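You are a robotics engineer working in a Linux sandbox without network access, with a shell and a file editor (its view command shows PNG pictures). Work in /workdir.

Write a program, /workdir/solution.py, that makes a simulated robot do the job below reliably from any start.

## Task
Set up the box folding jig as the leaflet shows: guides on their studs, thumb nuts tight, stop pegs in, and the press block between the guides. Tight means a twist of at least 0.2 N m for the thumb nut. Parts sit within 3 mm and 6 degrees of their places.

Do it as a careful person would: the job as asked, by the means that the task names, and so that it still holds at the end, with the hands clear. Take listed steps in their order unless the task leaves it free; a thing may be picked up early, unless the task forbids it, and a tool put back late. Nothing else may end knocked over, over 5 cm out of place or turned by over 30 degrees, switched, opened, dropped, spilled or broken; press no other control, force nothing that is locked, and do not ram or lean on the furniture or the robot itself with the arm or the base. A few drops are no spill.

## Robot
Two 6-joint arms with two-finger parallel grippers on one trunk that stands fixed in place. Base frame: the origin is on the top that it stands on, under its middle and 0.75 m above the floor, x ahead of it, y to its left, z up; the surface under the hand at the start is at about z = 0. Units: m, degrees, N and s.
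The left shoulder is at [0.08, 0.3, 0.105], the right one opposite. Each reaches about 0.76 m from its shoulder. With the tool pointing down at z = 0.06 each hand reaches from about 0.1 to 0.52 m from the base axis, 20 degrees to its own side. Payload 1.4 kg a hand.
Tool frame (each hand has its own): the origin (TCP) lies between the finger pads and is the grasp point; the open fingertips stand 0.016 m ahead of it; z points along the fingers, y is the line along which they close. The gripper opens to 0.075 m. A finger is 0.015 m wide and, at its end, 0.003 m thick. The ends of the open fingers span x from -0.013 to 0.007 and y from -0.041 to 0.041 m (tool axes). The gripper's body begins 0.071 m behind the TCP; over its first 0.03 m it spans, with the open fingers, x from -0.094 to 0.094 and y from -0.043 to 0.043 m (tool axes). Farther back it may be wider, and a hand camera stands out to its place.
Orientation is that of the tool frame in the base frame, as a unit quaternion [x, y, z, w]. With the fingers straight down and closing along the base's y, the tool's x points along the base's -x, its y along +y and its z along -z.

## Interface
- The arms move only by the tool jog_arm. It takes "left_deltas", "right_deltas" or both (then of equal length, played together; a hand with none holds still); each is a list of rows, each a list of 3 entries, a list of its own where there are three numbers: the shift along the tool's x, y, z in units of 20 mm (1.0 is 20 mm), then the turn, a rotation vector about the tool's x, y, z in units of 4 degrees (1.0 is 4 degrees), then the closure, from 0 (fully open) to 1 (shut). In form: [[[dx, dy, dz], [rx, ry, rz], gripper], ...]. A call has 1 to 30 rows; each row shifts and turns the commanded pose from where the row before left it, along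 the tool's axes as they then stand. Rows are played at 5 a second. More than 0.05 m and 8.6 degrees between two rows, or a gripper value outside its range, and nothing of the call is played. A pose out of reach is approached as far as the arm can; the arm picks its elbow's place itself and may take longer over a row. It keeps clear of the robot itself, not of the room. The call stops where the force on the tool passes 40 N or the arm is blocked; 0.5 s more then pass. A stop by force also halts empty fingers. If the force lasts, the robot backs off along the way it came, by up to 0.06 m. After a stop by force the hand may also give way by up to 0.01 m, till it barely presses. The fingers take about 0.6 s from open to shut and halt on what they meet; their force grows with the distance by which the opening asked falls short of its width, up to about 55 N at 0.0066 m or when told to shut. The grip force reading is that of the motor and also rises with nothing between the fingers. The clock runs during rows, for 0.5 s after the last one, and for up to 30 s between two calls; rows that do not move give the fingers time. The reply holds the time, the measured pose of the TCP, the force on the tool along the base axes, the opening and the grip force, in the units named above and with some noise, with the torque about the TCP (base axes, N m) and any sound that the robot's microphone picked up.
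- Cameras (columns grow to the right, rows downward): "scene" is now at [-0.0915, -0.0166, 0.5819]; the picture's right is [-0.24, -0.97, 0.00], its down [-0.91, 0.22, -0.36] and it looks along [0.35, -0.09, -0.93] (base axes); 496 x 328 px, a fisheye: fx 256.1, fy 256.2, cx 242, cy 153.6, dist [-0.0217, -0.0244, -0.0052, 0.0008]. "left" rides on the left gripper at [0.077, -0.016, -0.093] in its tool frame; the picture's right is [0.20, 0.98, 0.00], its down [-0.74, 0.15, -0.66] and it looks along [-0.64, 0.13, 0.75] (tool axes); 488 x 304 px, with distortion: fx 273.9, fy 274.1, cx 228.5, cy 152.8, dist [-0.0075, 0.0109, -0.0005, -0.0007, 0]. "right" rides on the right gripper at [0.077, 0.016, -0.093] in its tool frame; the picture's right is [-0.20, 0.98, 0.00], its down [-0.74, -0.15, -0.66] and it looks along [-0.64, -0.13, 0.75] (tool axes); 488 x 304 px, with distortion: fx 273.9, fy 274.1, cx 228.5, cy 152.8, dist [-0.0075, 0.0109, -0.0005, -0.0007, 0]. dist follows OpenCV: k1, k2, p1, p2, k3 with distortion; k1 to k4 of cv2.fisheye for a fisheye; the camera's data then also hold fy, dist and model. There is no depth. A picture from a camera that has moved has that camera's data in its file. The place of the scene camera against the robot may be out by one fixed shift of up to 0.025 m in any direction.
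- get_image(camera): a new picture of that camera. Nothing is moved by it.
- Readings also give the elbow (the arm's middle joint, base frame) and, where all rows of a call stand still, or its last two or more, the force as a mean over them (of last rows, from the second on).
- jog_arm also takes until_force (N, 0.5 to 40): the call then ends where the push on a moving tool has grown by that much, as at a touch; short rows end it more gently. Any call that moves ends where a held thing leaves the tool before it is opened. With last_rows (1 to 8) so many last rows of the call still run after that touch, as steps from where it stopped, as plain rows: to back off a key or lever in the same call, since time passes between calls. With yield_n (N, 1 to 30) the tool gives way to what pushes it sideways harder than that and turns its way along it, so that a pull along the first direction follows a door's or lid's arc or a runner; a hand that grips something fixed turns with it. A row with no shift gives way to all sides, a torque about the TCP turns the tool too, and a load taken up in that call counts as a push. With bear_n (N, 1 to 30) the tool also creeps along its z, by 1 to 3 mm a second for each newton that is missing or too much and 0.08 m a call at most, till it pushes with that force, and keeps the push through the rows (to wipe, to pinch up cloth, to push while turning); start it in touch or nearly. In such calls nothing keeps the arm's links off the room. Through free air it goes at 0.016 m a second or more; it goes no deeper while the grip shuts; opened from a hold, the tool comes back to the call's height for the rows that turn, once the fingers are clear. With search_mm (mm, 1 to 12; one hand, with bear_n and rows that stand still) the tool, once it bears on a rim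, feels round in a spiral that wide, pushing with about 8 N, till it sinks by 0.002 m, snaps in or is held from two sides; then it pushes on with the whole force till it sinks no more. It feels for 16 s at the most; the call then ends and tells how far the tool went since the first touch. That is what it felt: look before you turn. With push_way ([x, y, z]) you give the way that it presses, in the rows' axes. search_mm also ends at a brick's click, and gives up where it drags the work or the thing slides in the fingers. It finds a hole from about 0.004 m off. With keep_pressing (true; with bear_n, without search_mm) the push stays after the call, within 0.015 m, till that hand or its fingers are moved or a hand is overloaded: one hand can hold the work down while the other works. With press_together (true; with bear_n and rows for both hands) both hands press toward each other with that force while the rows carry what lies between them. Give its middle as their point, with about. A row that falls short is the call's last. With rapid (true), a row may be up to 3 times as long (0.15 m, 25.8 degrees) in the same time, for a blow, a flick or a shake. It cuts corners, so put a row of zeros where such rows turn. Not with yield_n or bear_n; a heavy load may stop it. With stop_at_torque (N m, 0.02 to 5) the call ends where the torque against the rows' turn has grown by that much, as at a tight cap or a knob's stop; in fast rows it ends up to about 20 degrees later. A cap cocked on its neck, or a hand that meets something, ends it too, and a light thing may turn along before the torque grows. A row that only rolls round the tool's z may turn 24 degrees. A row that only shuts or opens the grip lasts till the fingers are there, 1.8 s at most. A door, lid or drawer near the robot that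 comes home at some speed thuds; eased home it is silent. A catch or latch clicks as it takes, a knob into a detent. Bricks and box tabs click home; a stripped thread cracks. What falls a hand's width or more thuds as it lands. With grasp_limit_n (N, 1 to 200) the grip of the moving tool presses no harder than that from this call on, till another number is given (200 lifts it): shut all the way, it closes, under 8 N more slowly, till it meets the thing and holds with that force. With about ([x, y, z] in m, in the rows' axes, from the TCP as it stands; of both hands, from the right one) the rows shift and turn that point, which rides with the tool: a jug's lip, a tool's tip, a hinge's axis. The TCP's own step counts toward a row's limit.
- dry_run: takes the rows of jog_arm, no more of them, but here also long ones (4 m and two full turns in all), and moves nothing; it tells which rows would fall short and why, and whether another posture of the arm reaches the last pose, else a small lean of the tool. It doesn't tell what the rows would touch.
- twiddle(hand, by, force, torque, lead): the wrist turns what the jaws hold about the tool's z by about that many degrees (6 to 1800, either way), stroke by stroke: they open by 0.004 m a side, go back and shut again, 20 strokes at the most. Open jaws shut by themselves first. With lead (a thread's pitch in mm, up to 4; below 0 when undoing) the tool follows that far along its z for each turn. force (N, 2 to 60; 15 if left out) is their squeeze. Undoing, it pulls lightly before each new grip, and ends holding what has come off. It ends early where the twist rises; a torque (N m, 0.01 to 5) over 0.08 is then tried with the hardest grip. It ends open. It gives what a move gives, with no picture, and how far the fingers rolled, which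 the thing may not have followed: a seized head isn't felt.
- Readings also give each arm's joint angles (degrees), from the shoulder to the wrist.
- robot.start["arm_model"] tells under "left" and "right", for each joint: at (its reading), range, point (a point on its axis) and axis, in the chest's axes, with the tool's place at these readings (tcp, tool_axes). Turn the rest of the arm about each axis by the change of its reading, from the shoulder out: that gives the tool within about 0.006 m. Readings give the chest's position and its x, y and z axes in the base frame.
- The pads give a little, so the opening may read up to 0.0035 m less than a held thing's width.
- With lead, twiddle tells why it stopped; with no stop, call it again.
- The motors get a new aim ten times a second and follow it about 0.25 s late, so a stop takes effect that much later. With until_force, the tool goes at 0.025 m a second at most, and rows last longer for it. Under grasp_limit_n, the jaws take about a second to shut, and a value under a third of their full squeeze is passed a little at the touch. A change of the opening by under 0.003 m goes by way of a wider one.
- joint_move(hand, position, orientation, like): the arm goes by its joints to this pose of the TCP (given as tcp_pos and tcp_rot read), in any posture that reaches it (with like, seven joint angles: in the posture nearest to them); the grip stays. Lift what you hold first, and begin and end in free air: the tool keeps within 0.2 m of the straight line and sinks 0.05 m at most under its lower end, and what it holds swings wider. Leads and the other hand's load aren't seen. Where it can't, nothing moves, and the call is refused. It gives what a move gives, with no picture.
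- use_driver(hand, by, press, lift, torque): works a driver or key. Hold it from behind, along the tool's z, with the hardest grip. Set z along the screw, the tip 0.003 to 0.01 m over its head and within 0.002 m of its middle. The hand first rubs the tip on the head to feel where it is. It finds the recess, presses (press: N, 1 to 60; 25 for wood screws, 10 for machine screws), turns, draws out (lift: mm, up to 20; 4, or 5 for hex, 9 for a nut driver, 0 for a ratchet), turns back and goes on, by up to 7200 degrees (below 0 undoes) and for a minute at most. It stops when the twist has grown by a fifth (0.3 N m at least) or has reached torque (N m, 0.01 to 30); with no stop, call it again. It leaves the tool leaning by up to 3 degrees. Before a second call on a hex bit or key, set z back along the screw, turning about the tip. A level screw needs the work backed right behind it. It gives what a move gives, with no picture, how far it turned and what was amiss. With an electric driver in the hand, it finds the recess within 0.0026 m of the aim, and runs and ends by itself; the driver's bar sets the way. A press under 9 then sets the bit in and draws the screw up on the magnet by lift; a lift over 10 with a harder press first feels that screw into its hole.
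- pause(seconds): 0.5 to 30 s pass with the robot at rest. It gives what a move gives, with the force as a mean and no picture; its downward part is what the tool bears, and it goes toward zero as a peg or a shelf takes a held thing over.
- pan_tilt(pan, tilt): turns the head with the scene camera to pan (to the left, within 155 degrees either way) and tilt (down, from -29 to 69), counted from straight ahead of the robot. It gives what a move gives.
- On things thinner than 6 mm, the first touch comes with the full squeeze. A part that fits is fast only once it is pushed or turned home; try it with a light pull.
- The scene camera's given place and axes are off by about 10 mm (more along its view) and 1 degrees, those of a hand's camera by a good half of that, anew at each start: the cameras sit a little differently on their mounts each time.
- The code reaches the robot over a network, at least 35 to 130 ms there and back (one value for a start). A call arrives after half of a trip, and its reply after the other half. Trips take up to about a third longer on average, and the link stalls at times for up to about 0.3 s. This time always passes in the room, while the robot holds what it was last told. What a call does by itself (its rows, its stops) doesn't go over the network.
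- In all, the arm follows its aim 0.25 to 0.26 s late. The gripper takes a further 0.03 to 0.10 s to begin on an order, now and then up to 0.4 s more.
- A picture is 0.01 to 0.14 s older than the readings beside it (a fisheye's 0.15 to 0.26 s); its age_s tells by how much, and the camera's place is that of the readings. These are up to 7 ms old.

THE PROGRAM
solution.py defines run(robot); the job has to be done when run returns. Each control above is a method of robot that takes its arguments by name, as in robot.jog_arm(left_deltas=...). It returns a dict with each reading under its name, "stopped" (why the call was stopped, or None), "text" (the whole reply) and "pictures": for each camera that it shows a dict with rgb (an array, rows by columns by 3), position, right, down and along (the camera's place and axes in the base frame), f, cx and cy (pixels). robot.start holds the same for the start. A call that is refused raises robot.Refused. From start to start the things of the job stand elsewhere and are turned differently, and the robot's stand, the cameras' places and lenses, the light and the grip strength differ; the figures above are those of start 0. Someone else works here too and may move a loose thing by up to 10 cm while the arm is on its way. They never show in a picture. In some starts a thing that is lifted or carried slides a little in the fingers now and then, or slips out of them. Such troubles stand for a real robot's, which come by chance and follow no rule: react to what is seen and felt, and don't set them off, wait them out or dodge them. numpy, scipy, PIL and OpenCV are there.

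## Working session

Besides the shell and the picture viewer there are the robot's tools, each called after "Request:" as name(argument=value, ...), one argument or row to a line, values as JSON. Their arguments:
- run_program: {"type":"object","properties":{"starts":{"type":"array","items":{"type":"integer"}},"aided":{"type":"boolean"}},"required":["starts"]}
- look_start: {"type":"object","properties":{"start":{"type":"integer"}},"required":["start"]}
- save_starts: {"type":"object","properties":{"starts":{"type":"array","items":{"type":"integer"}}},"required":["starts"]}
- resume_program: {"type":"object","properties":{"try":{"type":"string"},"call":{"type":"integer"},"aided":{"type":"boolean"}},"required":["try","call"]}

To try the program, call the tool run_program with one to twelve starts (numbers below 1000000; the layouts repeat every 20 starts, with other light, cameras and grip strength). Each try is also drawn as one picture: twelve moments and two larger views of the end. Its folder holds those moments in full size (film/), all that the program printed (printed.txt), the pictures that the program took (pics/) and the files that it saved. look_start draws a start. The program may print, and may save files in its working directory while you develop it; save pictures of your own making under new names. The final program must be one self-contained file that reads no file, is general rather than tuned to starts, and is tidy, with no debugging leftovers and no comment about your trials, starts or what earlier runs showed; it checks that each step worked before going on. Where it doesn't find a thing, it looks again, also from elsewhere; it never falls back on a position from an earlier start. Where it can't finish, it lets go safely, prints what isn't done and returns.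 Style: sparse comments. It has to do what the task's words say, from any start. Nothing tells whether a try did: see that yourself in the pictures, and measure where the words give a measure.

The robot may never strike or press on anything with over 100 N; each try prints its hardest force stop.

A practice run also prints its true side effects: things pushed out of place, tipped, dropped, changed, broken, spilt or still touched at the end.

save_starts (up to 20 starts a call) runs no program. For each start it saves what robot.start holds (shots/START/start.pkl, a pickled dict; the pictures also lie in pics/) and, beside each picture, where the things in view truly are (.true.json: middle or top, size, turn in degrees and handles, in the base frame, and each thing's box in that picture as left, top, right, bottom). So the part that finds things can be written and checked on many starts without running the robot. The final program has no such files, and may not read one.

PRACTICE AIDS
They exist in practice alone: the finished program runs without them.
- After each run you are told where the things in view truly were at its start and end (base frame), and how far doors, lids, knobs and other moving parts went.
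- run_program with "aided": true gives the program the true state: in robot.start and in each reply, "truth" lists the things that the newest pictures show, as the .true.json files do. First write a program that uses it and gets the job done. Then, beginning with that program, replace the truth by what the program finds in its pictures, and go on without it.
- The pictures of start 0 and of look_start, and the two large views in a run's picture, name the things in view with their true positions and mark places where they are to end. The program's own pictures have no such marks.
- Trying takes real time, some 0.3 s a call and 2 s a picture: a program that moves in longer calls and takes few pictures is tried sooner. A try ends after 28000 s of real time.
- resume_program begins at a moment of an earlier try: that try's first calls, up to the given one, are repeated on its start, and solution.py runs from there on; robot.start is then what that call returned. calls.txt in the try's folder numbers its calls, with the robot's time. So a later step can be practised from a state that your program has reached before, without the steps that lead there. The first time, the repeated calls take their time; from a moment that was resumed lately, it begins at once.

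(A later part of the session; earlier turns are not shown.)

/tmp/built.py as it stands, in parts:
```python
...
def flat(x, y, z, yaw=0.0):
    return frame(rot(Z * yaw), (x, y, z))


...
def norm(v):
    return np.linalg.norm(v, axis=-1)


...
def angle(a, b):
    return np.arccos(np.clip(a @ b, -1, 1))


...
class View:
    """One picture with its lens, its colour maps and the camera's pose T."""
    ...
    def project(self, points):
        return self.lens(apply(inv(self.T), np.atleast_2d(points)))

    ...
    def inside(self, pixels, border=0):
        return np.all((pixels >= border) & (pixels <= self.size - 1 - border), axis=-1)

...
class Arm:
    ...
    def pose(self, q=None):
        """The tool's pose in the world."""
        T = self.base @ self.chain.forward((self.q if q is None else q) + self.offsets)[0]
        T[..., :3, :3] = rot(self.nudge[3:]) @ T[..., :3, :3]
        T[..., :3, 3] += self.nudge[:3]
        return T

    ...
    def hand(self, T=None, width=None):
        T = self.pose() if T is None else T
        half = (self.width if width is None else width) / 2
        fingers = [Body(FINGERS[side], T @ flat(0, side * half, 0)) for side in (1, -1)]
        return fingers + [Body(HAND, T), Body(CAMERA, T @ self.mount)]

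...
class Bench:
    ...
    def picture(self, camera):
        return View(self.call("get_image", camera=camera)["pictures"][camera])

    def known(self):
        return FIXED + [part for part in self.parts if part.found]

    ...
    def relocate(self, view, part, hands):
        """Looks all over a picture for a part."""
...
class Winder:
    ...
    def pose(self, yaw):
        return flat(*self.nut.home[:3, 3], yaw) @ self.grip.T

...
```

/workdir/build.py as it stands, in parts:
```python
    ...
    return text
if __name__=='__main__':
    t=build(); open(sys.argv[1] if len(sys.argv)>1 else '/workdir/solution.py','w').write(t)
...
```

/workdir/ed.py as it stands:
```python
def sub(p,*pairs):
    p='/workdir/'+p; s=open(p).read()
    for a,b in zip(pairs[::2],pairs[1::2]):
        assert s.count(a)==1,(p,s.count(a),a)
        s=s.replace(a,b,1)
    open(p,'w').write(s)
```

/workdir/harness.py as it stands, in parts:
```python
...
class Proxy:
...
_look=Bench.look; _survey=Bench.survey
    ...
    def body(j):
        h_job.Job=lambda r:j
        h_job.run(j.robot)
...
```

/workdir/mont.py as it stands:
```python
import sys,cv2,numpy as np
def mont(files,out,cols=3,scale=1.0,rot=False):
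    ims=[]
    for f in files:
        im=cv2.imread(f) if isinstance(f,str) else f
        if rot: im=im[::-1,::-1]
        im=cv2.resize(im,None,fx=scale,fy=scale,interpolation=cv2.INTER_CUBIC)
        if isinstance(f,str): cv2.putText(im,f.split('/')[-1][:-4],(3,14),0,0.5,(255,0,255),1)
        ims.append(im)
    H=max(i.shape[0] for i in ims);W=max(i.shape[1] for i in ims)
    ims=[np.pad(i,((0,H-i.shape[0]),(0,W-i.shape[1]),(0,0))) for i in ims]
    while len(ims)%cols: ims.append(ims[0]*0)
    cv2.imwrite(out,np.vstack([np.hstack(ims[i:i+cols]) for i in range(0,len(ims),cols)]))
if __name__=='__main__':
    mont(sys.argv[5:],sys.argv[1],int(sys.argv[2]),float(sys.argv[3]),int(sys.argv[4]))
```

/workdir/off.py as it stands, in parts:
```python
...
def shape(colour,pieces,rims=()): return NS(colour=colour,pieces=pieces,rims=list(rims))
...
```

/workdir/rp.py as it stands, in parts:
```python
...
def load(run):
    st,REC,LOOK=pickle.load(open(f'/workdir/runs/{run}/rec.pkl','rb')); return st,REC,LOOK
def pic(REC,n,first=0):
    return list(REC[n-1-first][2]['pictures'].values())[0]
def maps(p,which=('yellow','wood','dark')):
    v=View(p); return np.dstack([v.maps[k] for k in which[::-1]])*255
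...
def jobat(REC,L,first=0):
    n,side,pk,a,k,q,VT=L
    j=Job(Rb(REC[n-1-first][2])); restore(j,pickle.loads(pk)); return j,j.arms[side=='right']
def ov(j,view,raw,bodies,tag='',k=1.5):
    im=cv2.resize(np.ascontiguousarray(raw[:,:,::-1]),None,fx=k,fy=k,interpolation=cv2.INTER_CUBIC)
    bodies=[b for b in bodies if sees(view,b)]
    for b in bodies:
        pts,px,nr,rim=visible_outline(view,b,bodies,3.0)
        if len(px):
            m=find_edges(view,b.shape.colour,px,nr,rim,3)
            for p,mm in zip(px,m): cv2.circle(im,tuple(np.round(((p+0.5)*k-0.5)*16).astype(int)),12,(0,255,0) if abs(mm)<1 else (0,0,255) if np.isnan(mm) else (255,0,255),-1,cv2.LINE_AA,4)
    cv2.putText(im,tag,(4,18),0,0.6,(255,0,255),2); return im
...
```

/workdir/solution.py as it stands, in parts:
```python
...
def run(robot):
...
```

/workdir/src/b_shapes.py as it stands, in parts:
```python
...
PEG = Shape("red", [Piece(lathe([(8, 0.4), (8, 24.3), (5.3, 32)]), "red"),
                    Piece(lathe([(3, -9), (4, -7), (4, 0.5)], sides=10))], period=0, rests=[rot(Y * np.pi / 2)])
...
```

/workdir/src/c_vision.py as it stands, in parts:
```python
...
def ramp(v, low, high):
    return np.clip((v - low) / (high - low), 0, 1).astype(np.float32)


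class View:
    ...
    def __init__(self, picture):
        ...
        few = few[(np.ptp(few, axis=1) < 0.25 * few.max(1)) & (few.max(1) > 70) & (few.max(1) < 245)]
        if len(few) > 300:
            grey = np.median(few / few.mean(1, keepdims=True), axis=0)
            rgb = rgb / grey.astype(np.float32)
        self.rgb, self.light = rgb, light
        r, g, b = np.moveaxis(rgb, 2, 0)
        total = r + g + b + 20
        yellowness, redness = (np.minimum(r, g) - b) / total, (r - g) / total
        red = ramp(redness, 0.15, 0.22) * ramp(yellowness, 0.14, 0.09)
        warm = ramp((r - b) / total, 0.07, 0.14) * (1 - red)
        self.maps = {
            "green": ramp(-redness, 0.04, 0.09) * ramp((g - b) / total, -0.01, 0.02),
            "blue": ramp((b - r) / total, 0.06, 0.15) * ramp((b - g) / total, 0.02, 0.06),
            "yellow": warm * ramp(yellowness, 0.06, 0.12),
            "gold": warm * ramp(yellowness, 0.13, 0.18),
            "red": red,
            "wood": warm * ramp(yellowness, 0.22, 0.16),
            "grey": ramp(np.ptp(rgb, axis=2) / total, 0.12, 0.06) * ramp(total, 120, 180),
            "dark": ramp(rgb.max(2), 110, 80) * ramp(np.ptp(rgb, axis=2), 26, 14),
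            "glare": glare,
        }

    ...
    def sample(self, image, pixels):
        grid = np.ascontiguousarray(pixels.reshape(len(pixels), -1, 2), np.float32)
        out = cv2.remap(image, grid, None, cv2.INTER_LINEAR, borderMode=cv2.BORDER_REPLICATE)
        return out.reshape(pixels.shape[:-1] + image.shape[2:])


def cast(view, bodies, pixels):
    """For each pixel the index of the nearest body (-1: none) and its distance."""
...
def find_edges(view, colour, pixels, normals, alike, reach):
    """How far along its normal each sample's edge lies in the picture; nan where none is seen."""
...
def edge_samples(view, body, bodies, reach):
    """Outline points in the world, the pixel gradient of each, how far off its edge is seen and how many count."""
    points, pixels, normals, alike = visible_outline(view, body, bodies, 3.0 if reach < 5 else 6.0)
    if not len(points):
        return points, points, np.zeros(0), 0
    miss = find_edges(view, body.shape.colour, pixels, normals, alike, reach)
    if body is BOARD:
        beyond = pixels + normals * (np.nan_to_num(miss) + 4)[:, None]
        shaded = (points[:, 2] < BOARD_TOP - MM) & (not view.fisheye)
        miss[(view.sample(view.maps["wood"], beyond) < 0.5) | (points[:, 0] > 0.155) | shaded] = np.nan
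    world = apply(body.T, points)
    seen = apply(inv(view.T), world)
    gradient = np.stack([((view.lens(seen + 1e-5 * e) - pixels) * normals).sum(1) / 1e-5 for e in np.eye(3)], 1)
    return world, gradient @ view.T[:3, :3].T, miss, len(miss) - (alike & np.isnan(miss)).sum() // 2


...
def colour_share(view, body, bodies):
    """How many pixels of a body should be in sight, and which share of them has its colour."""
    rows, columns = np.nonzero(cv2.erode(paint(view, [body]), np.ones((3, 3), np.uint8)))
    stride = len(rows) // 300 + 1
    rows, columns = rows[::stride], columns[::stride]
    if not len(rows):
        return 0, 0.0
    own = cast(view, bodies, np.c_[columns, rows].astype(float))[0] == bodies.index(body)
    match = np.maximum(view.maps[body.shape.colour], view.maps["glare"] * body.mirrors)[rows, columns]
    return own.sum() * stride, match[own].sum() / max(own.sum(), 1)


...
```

```bash
cd /workdir && python - <<'EOF'
import cv2
from mont import mont
mont([cv2.imread(f'runs/012_start17/v{n:04d}.jpg') for n in (365,367,376,382)]+[cv2.imread(f'runs/012_start9/v{n:04d}.jpg') for n in (227,)] +[cv2.imread(f'runs/012_start9/v0231.jpg')],'/tmp/m.png',2,0.85)
EOF
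ls runs/012_start9/v02[23]*; awk -F'[][ ]' '$2>=223 && $2<=235' runs/012_start9/log.txt | cut -c1-190 | sed 's/\[[-0-9. ]*\] \(mat\|board\|blue\)/\1/'
```

```text
runs/012_start9/v0227.jpg
runs/012_start9/v0231.jpg
runs/012_start9/v0235.jpg
runs/012_start9/v0239.jpg
[223 384s r573] DROPPED thumb nut 10 13 ([31.0, -86.0, 33.0], 73.0, 90)
[223 384s r573] TROUBLE forced
[227 388s r578]   look left mat 62/69 board 59/59 blue 40/45 yellow 54/54 block 86/93 nut 22/27
[231 414s r617]   look right mat 115/127 board 8/69 plate 9/9 blue 88/95 blue 29/39 yellow 96/101 nut 22/25
[231 414s r617] TROUBLE no way to take the thumb nut to its place
[235 433s r646]   look right mat 105/120 board 6/67 plate 10/10 blue 78/79 yellow 94/100 block 38/45 nut 24/26
[235 433s r646] TROUBLE no way to take the thumb nut to its place
```

View /tmp/m.png

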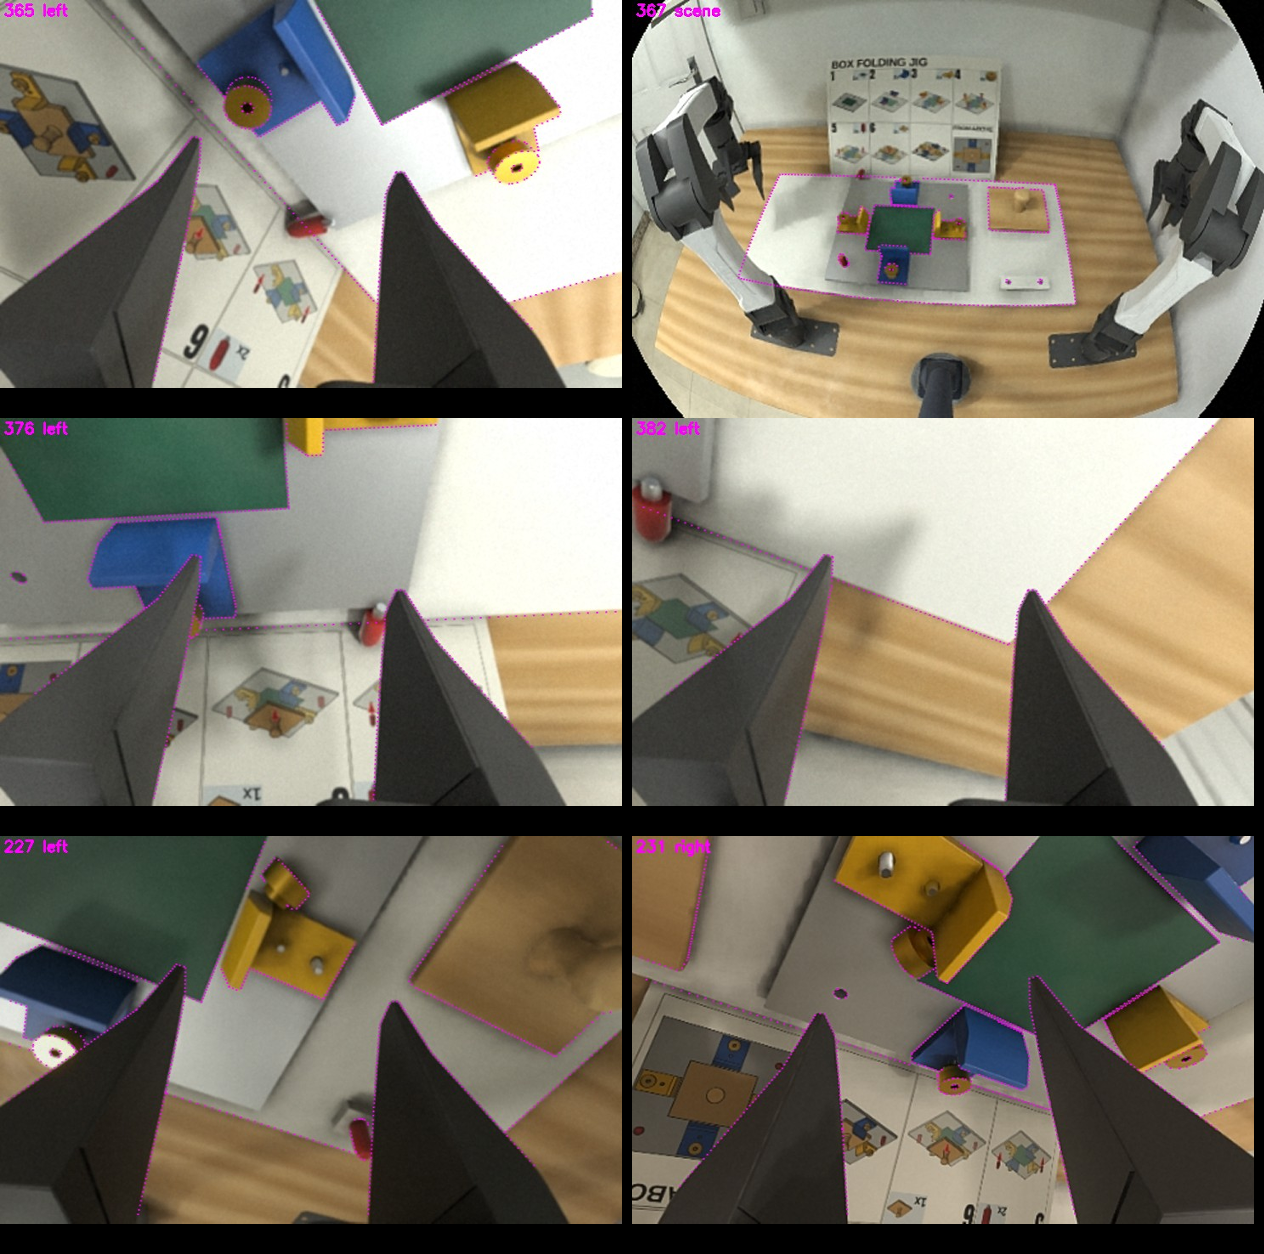

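```bash
cd /workdir && export OMP_NUM_THREADS=1 OPENBLAS_NUM_THREADS=1; cat >> rp.py <<'EOF'
def replay(REC,L):
    """Runs a recorded look again; gives job, arm, raw picture."""
    j,a=jobat(REC,L); n,side,pk,args,k,q,VT=L
    args=tuple({j.parts[i]:c for i,c in x.items()} if isinstance(x,dict) else x for x in args)
    k={x:(j.parts[y] if x=='sought' and y is not None else y) for x,y in k.items()}
    if a.held: a.held.T=a.pose()@a.grip
    try: harness._look(j,a,*args,**k)
    except Lost: print('lost')
    return j,a,pic(REC,n)['rgb']
def crop(j,a,raw,part,tag,k=4,w=45,h=50):
    im=ov(j,j.view,(255*(raw/255.)**0.7).astype(np.uint8),j.known()+a.hand()[:2],'',k); x,y=((j.view.project(part.centre)[0]+60)*k).astype(int)
    im=np.pad(im,((60*k,60*k),(60*k,60*k),(0,0)))[y-h*k:y+h*k,x-w*k:x+w*k].copy()
    cv2.putText(im,tag+' %s'%j.tally.get(part),(3,16),0,0.6,(255,0,255),2); return im
EOF
sed -i 's/,12,(0,255,0) if/,int(8*k),(0,255,0) if/' rp.py
cat > a_.py <<'EOF'
from rp import *
ims=[]
for run,ns in(('012_start6',(408,411,414,430)),('012_start0',None),('012_start10',None)):
    st,REC,LOOK=load(run); c=0
    for L in LOOK:
        if ns and L[0] not in ns: continue
        j,a=jobat(REC,L)
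        if not ns and not (a.held and a.held.shape is PEG): continue
        if not ns and c>=4: break
        c+=1
        j,a,raw=replay(REC,L); p=min([p for p in j.parts if p.shape is PEG],key=lambda p:norm(p.centre-a.pose()[:3,3]))
        ims.append(crop(j,a,raw,p,run[-2:]+' %d'%L[0]))
mont(ims,'/tmp/m.png',4)
EOF
python a_.py
```

```text
(no output)
```

View /tmp/m.png

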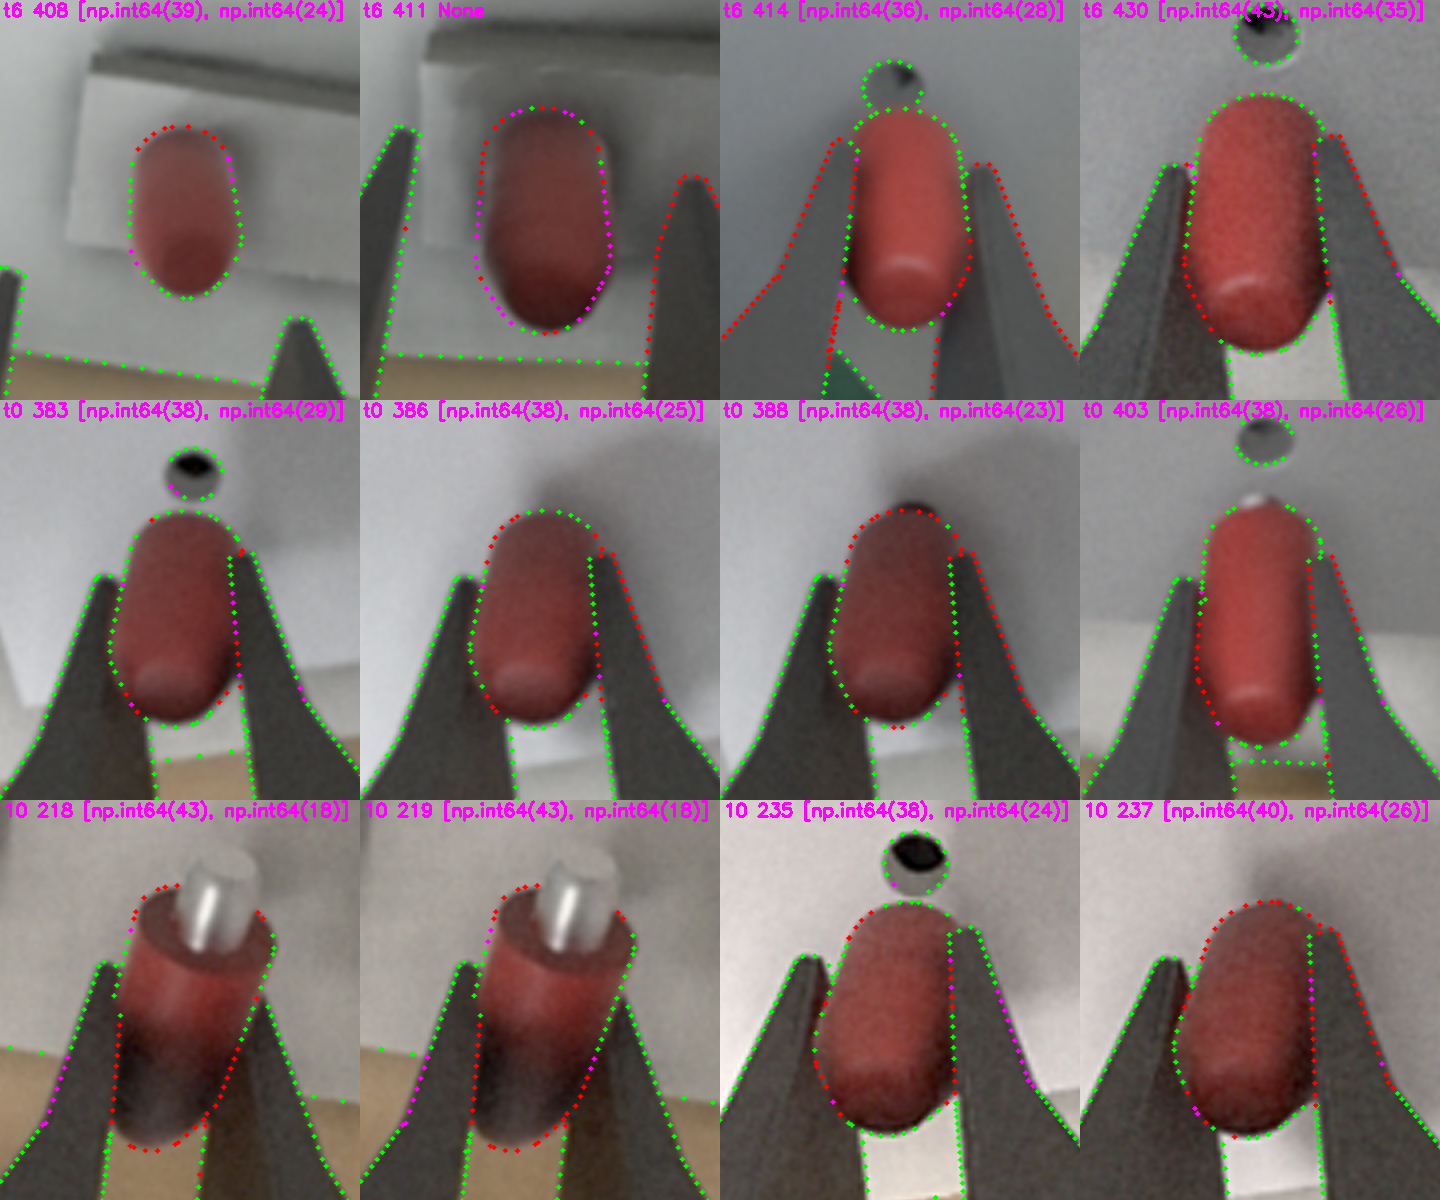

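```bash
cd /workdir && export OMP_NUM_THREADS=1 OPENBLAS_NUM_THREADS=1; cp -r src src_012; cat > a_.py <<'EOF'
from rp import *
import glob
# cache of looks with a peg close to the camera
out=[]
for run in sorted(glob.glob('runs/012*')):
    st,REC,LOOK=load(run[5:])
    for L in LOOK:
        j,a=jobat(REC,L); o=REC[L[0]-1][2]; T=L[6]
        P=[x for x in st['truth'] if x['name']=='jig plate'][0]['centre']
        tr=[dict(name=x['name'],c=np.array(x['centre'])-[P[0],P[1],0],yaw=x['yaw'],tilt=x['tilt']) for x in o.get('truth',[])]
        near=[x for x in tr if norm(x['c']-T[:3,3])<0.2 and ('peg' in x['name'] or (x['tilt']>8 and 'leaflet' not in x['name']) or ('nut' in x['name'] and x['c'][2]<0.034))]
        if near:
            p=list(o['pictures'].values())[0]
            out.append((run[9:],L,{'pictures':{L[1]:p}},near))
pickle.dump(out,open('/tmp/cases.pkl','wb')); print(len(out))
import collections
print(collections.Counter((x['name'],int(round(x['tilt']/30)*30)) for o in out for x in o[3]))
EOF
python a_.py; ls -la /tmp/cases.pkl
```

```text
484
Counter({('stop peg', 0): 510, ('thumb nut', 0): 355, ('stop peg', 90): 90, ('thumb nut', 90): 12, ('stop peg', 180): 6, ('blue guide', 0): 5, ('wooden press block', 30): 2})
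-rw-r--r-- 1 agent agent 223235136 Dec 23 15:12 /tmp/cases.pkl
```

```bash
cd /workdir && export OMP_NUM_THREADS=1 OPENBLAS_NUM_THREADS=1; cat > pegs.py <<'EOF'
from rp import *
C=pickle.load(open('/tmp/cases.pkl','rb'))
class R(list):
    def __getitem__(s,i): return (0,0,s.o)
def again(c):
    r=R(); r.o=c[2]; return replay(r,c[1])
if __name__=='__main__':
    F={'held':[],'loose':[]}
    for c in C[::2]:
        if not any('peg' in x['name'] and x['tilt']<10 and norm(x['c']-c[1][6][:3,3])<0.135 for x in c[3]): continue
        j,a,raw=again(c)
        for p in j.parts:
            if p.shape is PEG and p.found and p.T[2,2]>0.9 and norm(p.centre-j.view.T[:3,3])<0.135:
                t=j.tally.get(p,(30,0))
                if t[0]>=20: F['held' if p is a.held else 'loose'].append((t[1]/t[0],p.seen,colour_share(j.view,p,j.known()+a.hand()[:2])[1]))
    for k,v in F.items(): v=np.array(v); print(k,len(v),'fit',np.percentile(v[:,0],[0,5,25,50]),'seen',v[:,1].mean(),'share',np.percentile(v[:,2],[0,5,25,50]))
EOF
python pegs.py
python - <<'EOF'
from ed import sub
sub('src/c_vision.py',
'''        red = ramp(redness, 0.15, 0.22) * ramp(yellowness, 0.14, 0.09)
''','''        red = ramp(redness - 1.3 * np.maximum(yellowness, 0), 0.04, 0.1)
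''',
'''            "glare": glare,
''','''            "dim": ramp(rgb.max(2), 60, 40),
            "glare": glare,
''',
'''    miss = find_edges(view, body.shape.colour, pixels, normals, alike, reach)
''','''    if body.shape is PEG:
        alike = alike | (view.sample(view.maps["dim"], pixels - 3 * normals) > 0.5)
    miss = find_edges(view, body.shape.colour, pixels, normals, alike, reach)
''',
'''    own = cast(view, bodies, np.c_[columns, rows].astype(float))[0] == bodies.index(body)
''','''    own = cast(view, bodies, np.c_[columns, rows].astype(float))[0] == bodies.index(body)
    own &= view.maps["dim"][rows, columns] < 0.5
''')
EOF
python pegs.py
```

```text
held 12 fit [0.49 0.52 0.56 0.68] seen 0.9166666666666666 share [0.86 0.86 0.87 0.9 ]
loose 37 fit [0.   0.   0.   0.74] seen 0.6486486486486487 share [0.   0.   0.83 0.93]
held 12 fit [0.58 0.59 0.76 0.81] seen 1.0 share [0.98 0.98 0.99 0.99]
loose 40 fit [0.  0.  0.  0.9] seen 0.7 share [0.   0.   0.9  0.99]
```

```bash
cd /workdir && export OMP_NUM_THREADS=1 OPENBLAS_NUM_THREADS=1; cat > tumb.py <<'EOF'
from pegs import *
ims=[]; sel=sys.argv[1]; step=int(sys.argv[2]); first=int(sys.argv[3]) if len(sys.argv)>3 else 0
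cases=[(c,x) for c in C for x in c[3] if x['tilt']>20 and sel in x['name']]
for c,x in cases[first::step]:
    r=R(); r.o=c[2]; j,a=jobat(r,c[1])
    if a.held: continue
    shape=PEG if 'peg' in x['name'] else NUT
    loose=[p for p in j.parts if p.shape is shape and p.home is None]
    if not loose: continue
    p=min(loose,key=lambda p:norm(p.centre-x['c']) if p.found else 0.03)
    v=View(c[2]['pictures'][c[1][1]]); v.T=c[1][6]
    if not v.inside(v.project(x['c']),15)[0]: continue
    p.found=False; t=time.time(); ok=j.relocate(v,p,a.hand()[:2]); j.view=v; j.tally={}
    if not ok: p.T=flat(*x['c'])
    print(c[0],c[1][0],ok,'err',(p.centre-x['c'])*1000,'tilt %.0f/%.0f'%(np.degrees(angle(p.T[:3,2],Z)),x['tilt']),'dist %.0f'%(1000*norm(x['c']-v.T[:3,3])),'%.1fs'%(time.time()-t))
    ims.append(crop(j,a,c[2]['pictures'][c[1][1]]['rgb'],p,c[0][-2:]+' %d'%c[1][0],2,48,48))
mont(ims,'/tmp/m.png',7)
EOF
python tumb.py peg 2
```

```text
start10 215 True err [-0.74 -0.34  0.39] tilt 90/90 dist 129 0.1s
start10 232 True err [ 0.11 -0.99  1.19] tilt 90/90 dist 180 0.2s
start10 277 True err [ 0.59 -0.24 -0.22] tilt 90/90 dist 141 0.2s
start10 288 True err [ 0.66  0.15 -0.33] tilt 90/90 dist 163 0.1s
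start10 293 True err [0.99 0.06 1.85] tilt 90/90 dist 122 0.2s
start10 298 True err [ 1.23 -0.1   1.32] tilt 90/90 dist 123 0.2s
start16 106 False err [ 0.   0.  11.5] tilt 0/90 dist 177 0.0s
start16 186 False err [ 0.   0.  11.5] tilt 0/90 dist 188 0.0s
start16 192 False err [ 0.   0.  11.5] tilt 0/90 dist 167 0.0s
start16 204 True err [-0.44 -0.1   0.87] tilt 90/90 dist 173 0.1s
start16 454 True err [-0.36 -0.62 -0.18] tilt 90/90 dist 158 0.2s
start16 471 True err [ 0.25 -2.49 -0.48] tilt 90/90 dist 179 0.1s
start16 475 True err [ 1.22 -1.68  1.09] tilt 90/90 dist 137 0.2s
start16 488 True err [ 2.77 -0.11 -5.48] tilt 3/180 dist 151 0.1s
start17 335 True err [-0.24 -0.55  0.56] tilt 90/90 dist 131 0.2s
start17 346 True err [ 0.12  1.14 -0.1 ] tilt 90/90 dist 174 0.1s
start17 351 True err [0.23 0.28 2.13] tilt 90/90 dist 136 0.2s
start17 357 True err [0.19 0.33 2.14] tilt 90/90 dist 136 0.2s
start8 306 True err [1.74 0.36 0.38] tilt 90/90 dist 141 0.2s
start8 321 True err [ 1.01 -0.11  0.95] tilt 90/90 dist 167 0.1s
start8 325 True err [ 1.06 -0.36  1.9 ] tilt 90/90 dist 145 0.2s
start8 343 True err [ 0.39  0.99 -0.68] tilt 90/90 dist 168 0.2s
start8 349 True err [-0.13  1.03 -3.02] tilt 90/90 dist 147 0.2s
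start8 356 True err [ 0.28  0.72 -0.79] tilt 90/90 dist 166 0.2s
start8 362 True err [ 0.19  1.15 -2.59] tilt 90/90 dist 148 0.2s
start8 374 True err [-0.05 -0.06 -1.04] tilt 90/90 dist 185 0.1s
start8 384 True err [ 0.19 -1.78 -0.44] tilt 90/90 dist 146 0.1s
start8 390 True err [ 0.3  -1.43 -0.04] tilt 90/90 dist 147 0.1s
start8 396 True err [-0.24  1.06 -0.89] tilt 90/90 dist 160 0.2s
start8 402 True err [ 0.14 -0.45 -0.04] tilt 90/90 dist 144 0.2s
start8 407 True err [ 0.98 -0.4  -1.16] tilt 90/90 dist 158 0.1s
start8 412 True err [ 0.69 -0.37  0.68] tilt 90/90 dist 164 0.1s
```

View /tmp/m.png

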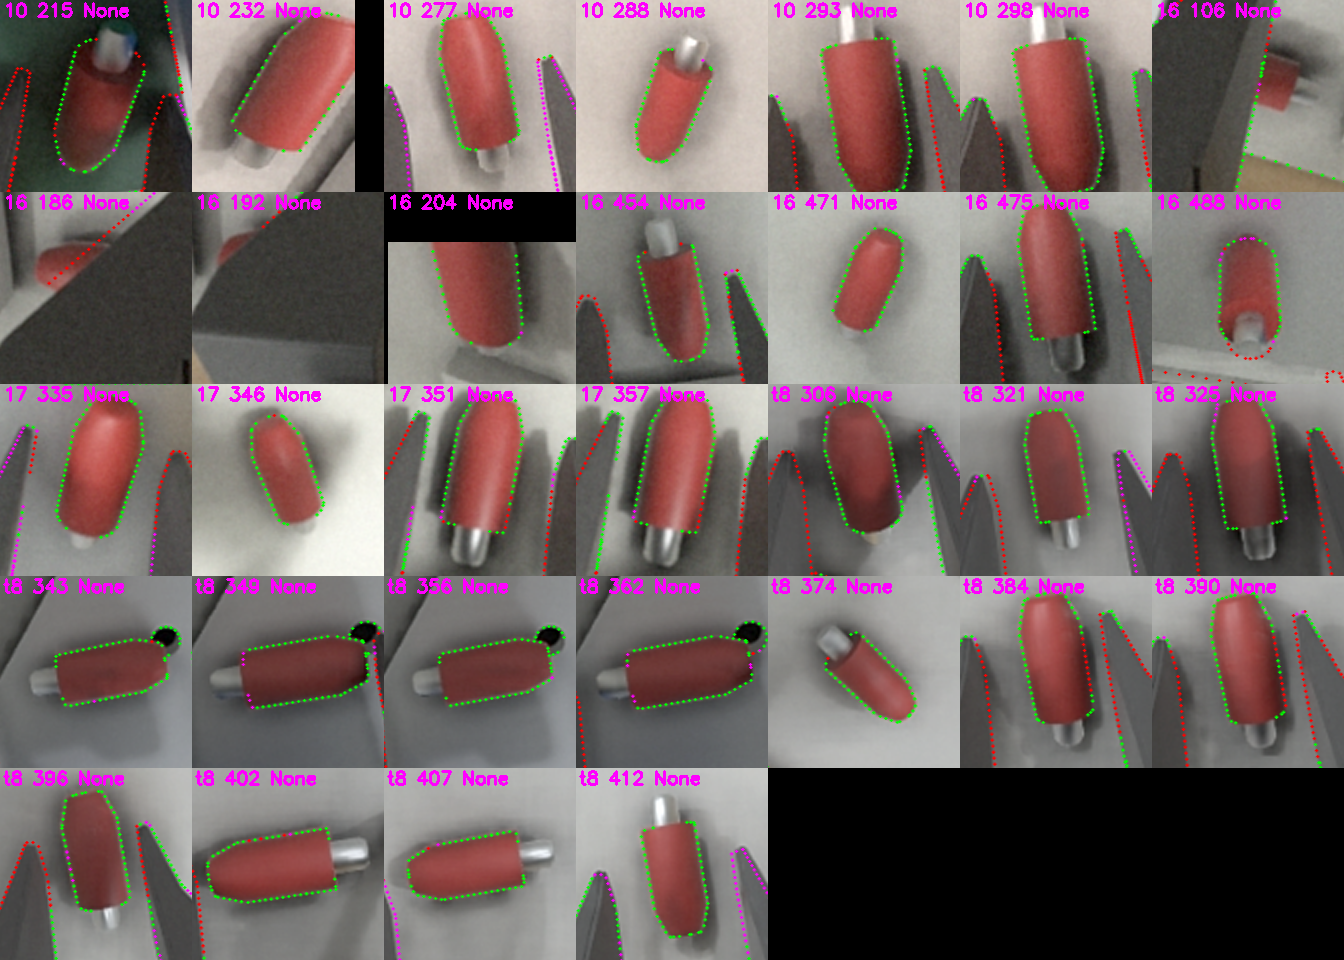

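```bash
cd /workdir && export OMP_NUM_THREADS=1 OPENBLAS_NUM_THREADS=1; python tumb.py nut 1; cat > a_.py <<'EOF'
from pegs import *
n=bad=miss=0; t0=time.time()
for c in C:
    if c[1][4].get('sought') is None: continue
    r=R(); r.o=c[2]; j,a=jobat(r,c[1]); p=j.parts[c[1][4]['sought']]
    xs=[x for x in c[3] if p.name in x['name'] and norm(x['c']-p.centre)<0.015 and x['tilt']<8]
    if p.shape.period or not xs or a.held: continue
    v=View(c[2]['pictures'][c[1][1]]); v.T=c[1][6]; p.found=False; n+=1
    ok=j.relocate(v,p,a.hand()[:2]); e=(p.centre-xs[0]['c'])*1000; tilt=np.degrees(angle(p.T[:3,2],Z))
    if not ok: miss+=1
    elif norm(e)>3.5 or tilt>5: bad+=1; print(c[0],c[1][0],p.name,e,round(tilt))
print(n,'bad',bad,'miss',miss,time.time()-t0)
EOF
python a_.py; cat > sl.sh <<'EOF'
#!/bin/bash
# sl.sh RUN FROM TO [pattern]
awk -F'[][ ]' -v a=$2 -v b=$3 '$2>=a && $2<=b' /workdir/runs/$1/log.txt | grep -E "${4:-.}" | sed -E 's/ [0-9]+s r[0-9]+\]/]/; s/(look (left|right)) \[[^]]*\]/\1/' | cut -c1-${W:-170}
EOF
chmod +x sl.sh; ./sl.sh 012_start8 300 420 "plan|TROUBLE|at part|put|width"
```

```text
start16 204 True err [-0.26  0.04  0.83] tilt 89/90 dist 167 0.2s
start16 206 True err [-0.57  0.54  0.76] tilt 89/90 dist 141 0.2s
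start16 208 True err [-0.89  0.21  0.54] tilt 90/90 dist 126 0.3s
start8 212 True err [ 0.11  0.75 -1.01] tilt 90/90 dist 182 0.2s
start8 214 False err [0.   0.   8.25] tilt 0/90 dist 158 0.0s
start8 216 False err [0.   0.   8.25] tilt 0/90 dist 145 0.0s
start9 231 True err [ 0.43 -0.33 -0.54] tilt 90/90 dist 193 0.2s
start9 235 True err [ 0.19 -0.56 -0.4 ] tilt 90/90 dist 191 0.2s
start9 239 True err [-0.27 -0.67  0.16] tilt 90/90 dist 190 0.2s
start9 243 True err [-0.12 -0.54 -0.03] tilt 90/90 dist 190 0.2s
start9 247 True err [ 0.64 -0.17 -1.08] tilt 90/90 dist 190 0.2s
start9 251 True err [ 0.48 -0.2  -1.02] tilt 90/90 dist 189 0.2s
start10 196 stop peg [  0.72 -67.39  -0.89] 0
start12 436 stop peg [-0.14 65.69 -0.4 ] 0
start6 408 stop peg [ -0.85 -67.23  -1.3 ] 0
start8 426 stop peg [ 0.28 -1.11 -0.29] 53
99 bad 4 miss 0 18.89014172554016
[301] plan far right stop peg 10.01 right spot [ -45.  -301.5   16. ] 0
[306] at part [ 0.26  1.08  0.7   0.27 -0.36  0.29] True
[307] width 0.0148 rose 0.02435
[310] TROUBLE the stop peg does not sit in the fingers as it should
[313] plan far right stop peg 3.952 right far right stop peg [  96. -105.   20.] 2.678
[316] plan far right stop peg 3.862 right far right stop peg [  96. -105.   20.] 2.678
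[323] at part [ 0.43 -3.8  -0.73  0.34 -0.28  0.56] True
[325] at part [-0.16 -0.6  -0.53 -0.02  0.07 -1.1 ] True
[326] width 0.0148 rose 0.02307
[334] put far right stop peg True [  4.86   9.2    8.04 -62.2   65.07  -2.03]
[336] put far right stop peg True [ 24.08  26.01   7.91 -92.43 -83.25 124.23]
[339] TROUBLE no way to take the stop peg to its place
[340] plan far right stop peg 13.59 right spot [ -45.  -301.5   16. ] 4.669
[346] at part [-0.21 -0.91 -4.56 -0.38  0.44 -0.85] True
[349] at part [-2.87 -3.37 -4.28 -0.73  0.77 -0.44] True
[352] at part [-1.88 -3.28 -3.68 -0.79  0.81 -0.14] True
[353] plan far right stop peg 13.69 right spot [ -45.  -301.5   16. ] 4.669
[359] at part [ 0.01 -0.38 -4.68 -0.23  0.27 -0.86] True
[362] at part [ 0.65  0.11 -4.71 -0.13  0.17  0.07] True
[365] at part [ 0.56  0.06 -4.83 -0.12  0.2   0.14] True
[366] width 0.0396 rose 0.02212
[371] put spot True [-3.36 -2.73  1.33 -1.39 -1.79  0.19]
[371] plan far right stop peg 3.755 right far right stop peg [  96. -105.   20.] 2.678
[377] TROUBLE no way to take the stop peg to its place
[378] plan far right stop peg 10.64 right spot [ -45.  -278.5   16. ] 0.6694
[384] at part [ 3.33 -1.04 -1.39  1.83 -2.07 -0.14] True
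[387] at part [ 2.98 -0.76 -1.72  0.85 -1.93 -0.38] True
[390] at part [ 2.85 -0.38 -1.93 -0.08 -2.11  0.34] True
[391] width 0.0144 rose 0.02325
[396] put spot True [-0.87  0.11 -1.14 -0.22 -0.74 -0.68]
[396] plan far right stop peg 13.02 right spot [ -45.  -278.5   16. ] 4.669
[402] at part [ 1.15 -0.48  1.01  0.12 -0.21 -0.08] True
[403] width 0.04 rose 0.02289
[407] put spot True [-1.58 -0.47 -0.11  2.03 -0.89  0.91]
[407] plan far right stop peg 4.465 right far right stop peg [  96. -105.   20.] 2.678
[414] at part [ 0.76 -0.34  0.28 -0.25 -0.21 -0.44] True
[415] width 0.0148 rose 0.02545
```

```bash
cd /workdir && ./sl.sh 012_start17 27 90 "plan|TROUBLE|at part|put|width|DROP|LOST|\?"; echo; ./sl.sh 012_start18 27 110 "plan|TROUBLE|at part|put|width|DROP|LOST|\?"
```

```text
[27] DROPPED blue guide 11 27 ([72.0, 217.0, 30.0], 153.0, 0)
[27] TROUBLE forced
[31]   look left mat 90/92 board 30/158 plate 13/13 blue 23/27 LOST stop peg
[31] plan near guide 7.59 left spot [103.2  85.   20. ] 1.86
[34]   look left mat 34/34 board 0/30 blue 71/106 LOST stop peg
[36]   look left mat 17/20 board 0/19 blue 1/47? LOST stop peg
[36] at part [-0.53 -0.23  1.16 -0.25 -0.46 -0.2 ] False
[37] width 0.0133 rose 0.02111
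[39]   look left mat 138/139 board 29/68 blue 59/170?
[40]   look left mat 138/139 board 29/67 blue 62/166?
[40] TROUBLE the blue guide does not sit in the fingers as it should
[44] plan near guide 1.837 left near guide [-114.5    0.    20. ] 0.2975
[47] plan near guide 4.956 left spot [-66.8  65.   20. ] 0
[53]   look left mat 9/28 board 0/28 blue 100/180 blue 0/38?
[53] at part [ 0.68  0.73 -1.57 -0.1   0.67  0.02] True
[54] width 0.0133 rose 0.02327
[60] put spot True [ 2.8   0.61  8.31 -0.22 -8.63  0.56]
[60] plan near guide 2.817 left near guide [-114.5    0.    20. ] 0.6694
[66] at part [-0.76  0.03  0.47 -0.19 -0.09  0.34] False
[67] width 0.0134 rose 0.02224
[78] put near guide True [-0.65  0.54  1.73 -0.82 -0.32  0.18]
[81]   look left board 31/103 blue 0/116? LOST blue guide
[81] TROUBLE no way to take the blue guide to its place
[84] survey [('blue g', [-33.0, 69.0]), ('yellow', [-58.0, 312.0]), ('yellow', [-47.0, 205.0]), ('press ', [67.0, -261.0]), ('thumb ', [-50.0, -240.0]), ('thumb ', [-50.0
[84] plan far guide 2.112 left far guide [114.5   0.   20. ] 0.2975
[87]   look left mat 92/96 board 0/55 blue 57/57 blue 108/108 yellow 37/38 LOST stop peg LOST stop peg
[87] plan far guide 1.911 left far guide [114.5   0.   20. ] 0.2975
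[90]   look left mat 68/69 board 0/47 plate 7/7 blue 43/45 blue 76/76 yellow 42/54 LOST stop peg LOST stop peg

[27] DROPPED blue guide 9 20 ([55.0, 172.0, 36.0], -86.0, 13)
[27] TROUBLE forced
[31] plan near guide 1.795 left near guide [-114.5    0.    20. ] 0.07438
[34] plan near guide 1.794 left near guide [-114.5    0.    20. ] 0.07438
[39]   look left mat 6/6 board 0/43 blue 157/159 yellow 6/11?
[39] at part [-1.07 -0.39 -0.78  0.4  -0.13  0.37] True
[40] width 0.0131 rose 0.0219
[51] put near guide True [-0.88  0.5   0.33  0.04  0.2   0.61]
[54] TROUBLE no way to take the blue guide to its place
[58] TROUBLE no way to take the blue guide to its place
[59] plan far guide 1.872 left far guide [114.5   0.   20. ] 0.07438
[64] at part [-0.19  0.82 -1.16 -0.31 -0.1  -0.25] True
[65] width 0.0133 rose 0.02211
[85] put far guide True [ 0.13  0.05 -0.66 -0.09 -0.14 -0.49]
[85] plan left guide 1.743 left left guide [  0.  123.5  20. ] 0.2975
[90] at part [ 0.15  0.17  0.29  0.04 -0.14 -0.12] True
[91] width 0.0131 rose 0.025
[93]   look left mat 95/95 board 7/45 blue 58/79 yellow 0/6? yellow 93/107
[101]   look left mat 82/82 board 10/46 blue 53/73 yellow 0/11? yellow 60/60
[101] put left guide True [-1.44  0.67  0.96  0.04  0.15  0.3 ]
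[104] TROUBLE no way to take the yellow guide to its place
[105] plan right guide 1.759 left right guide [   0.  -123.5   20. ] 0.07438
[110] at part [ 0.55  0.5   1.48 -0.39 -0.63  0.43] True
```

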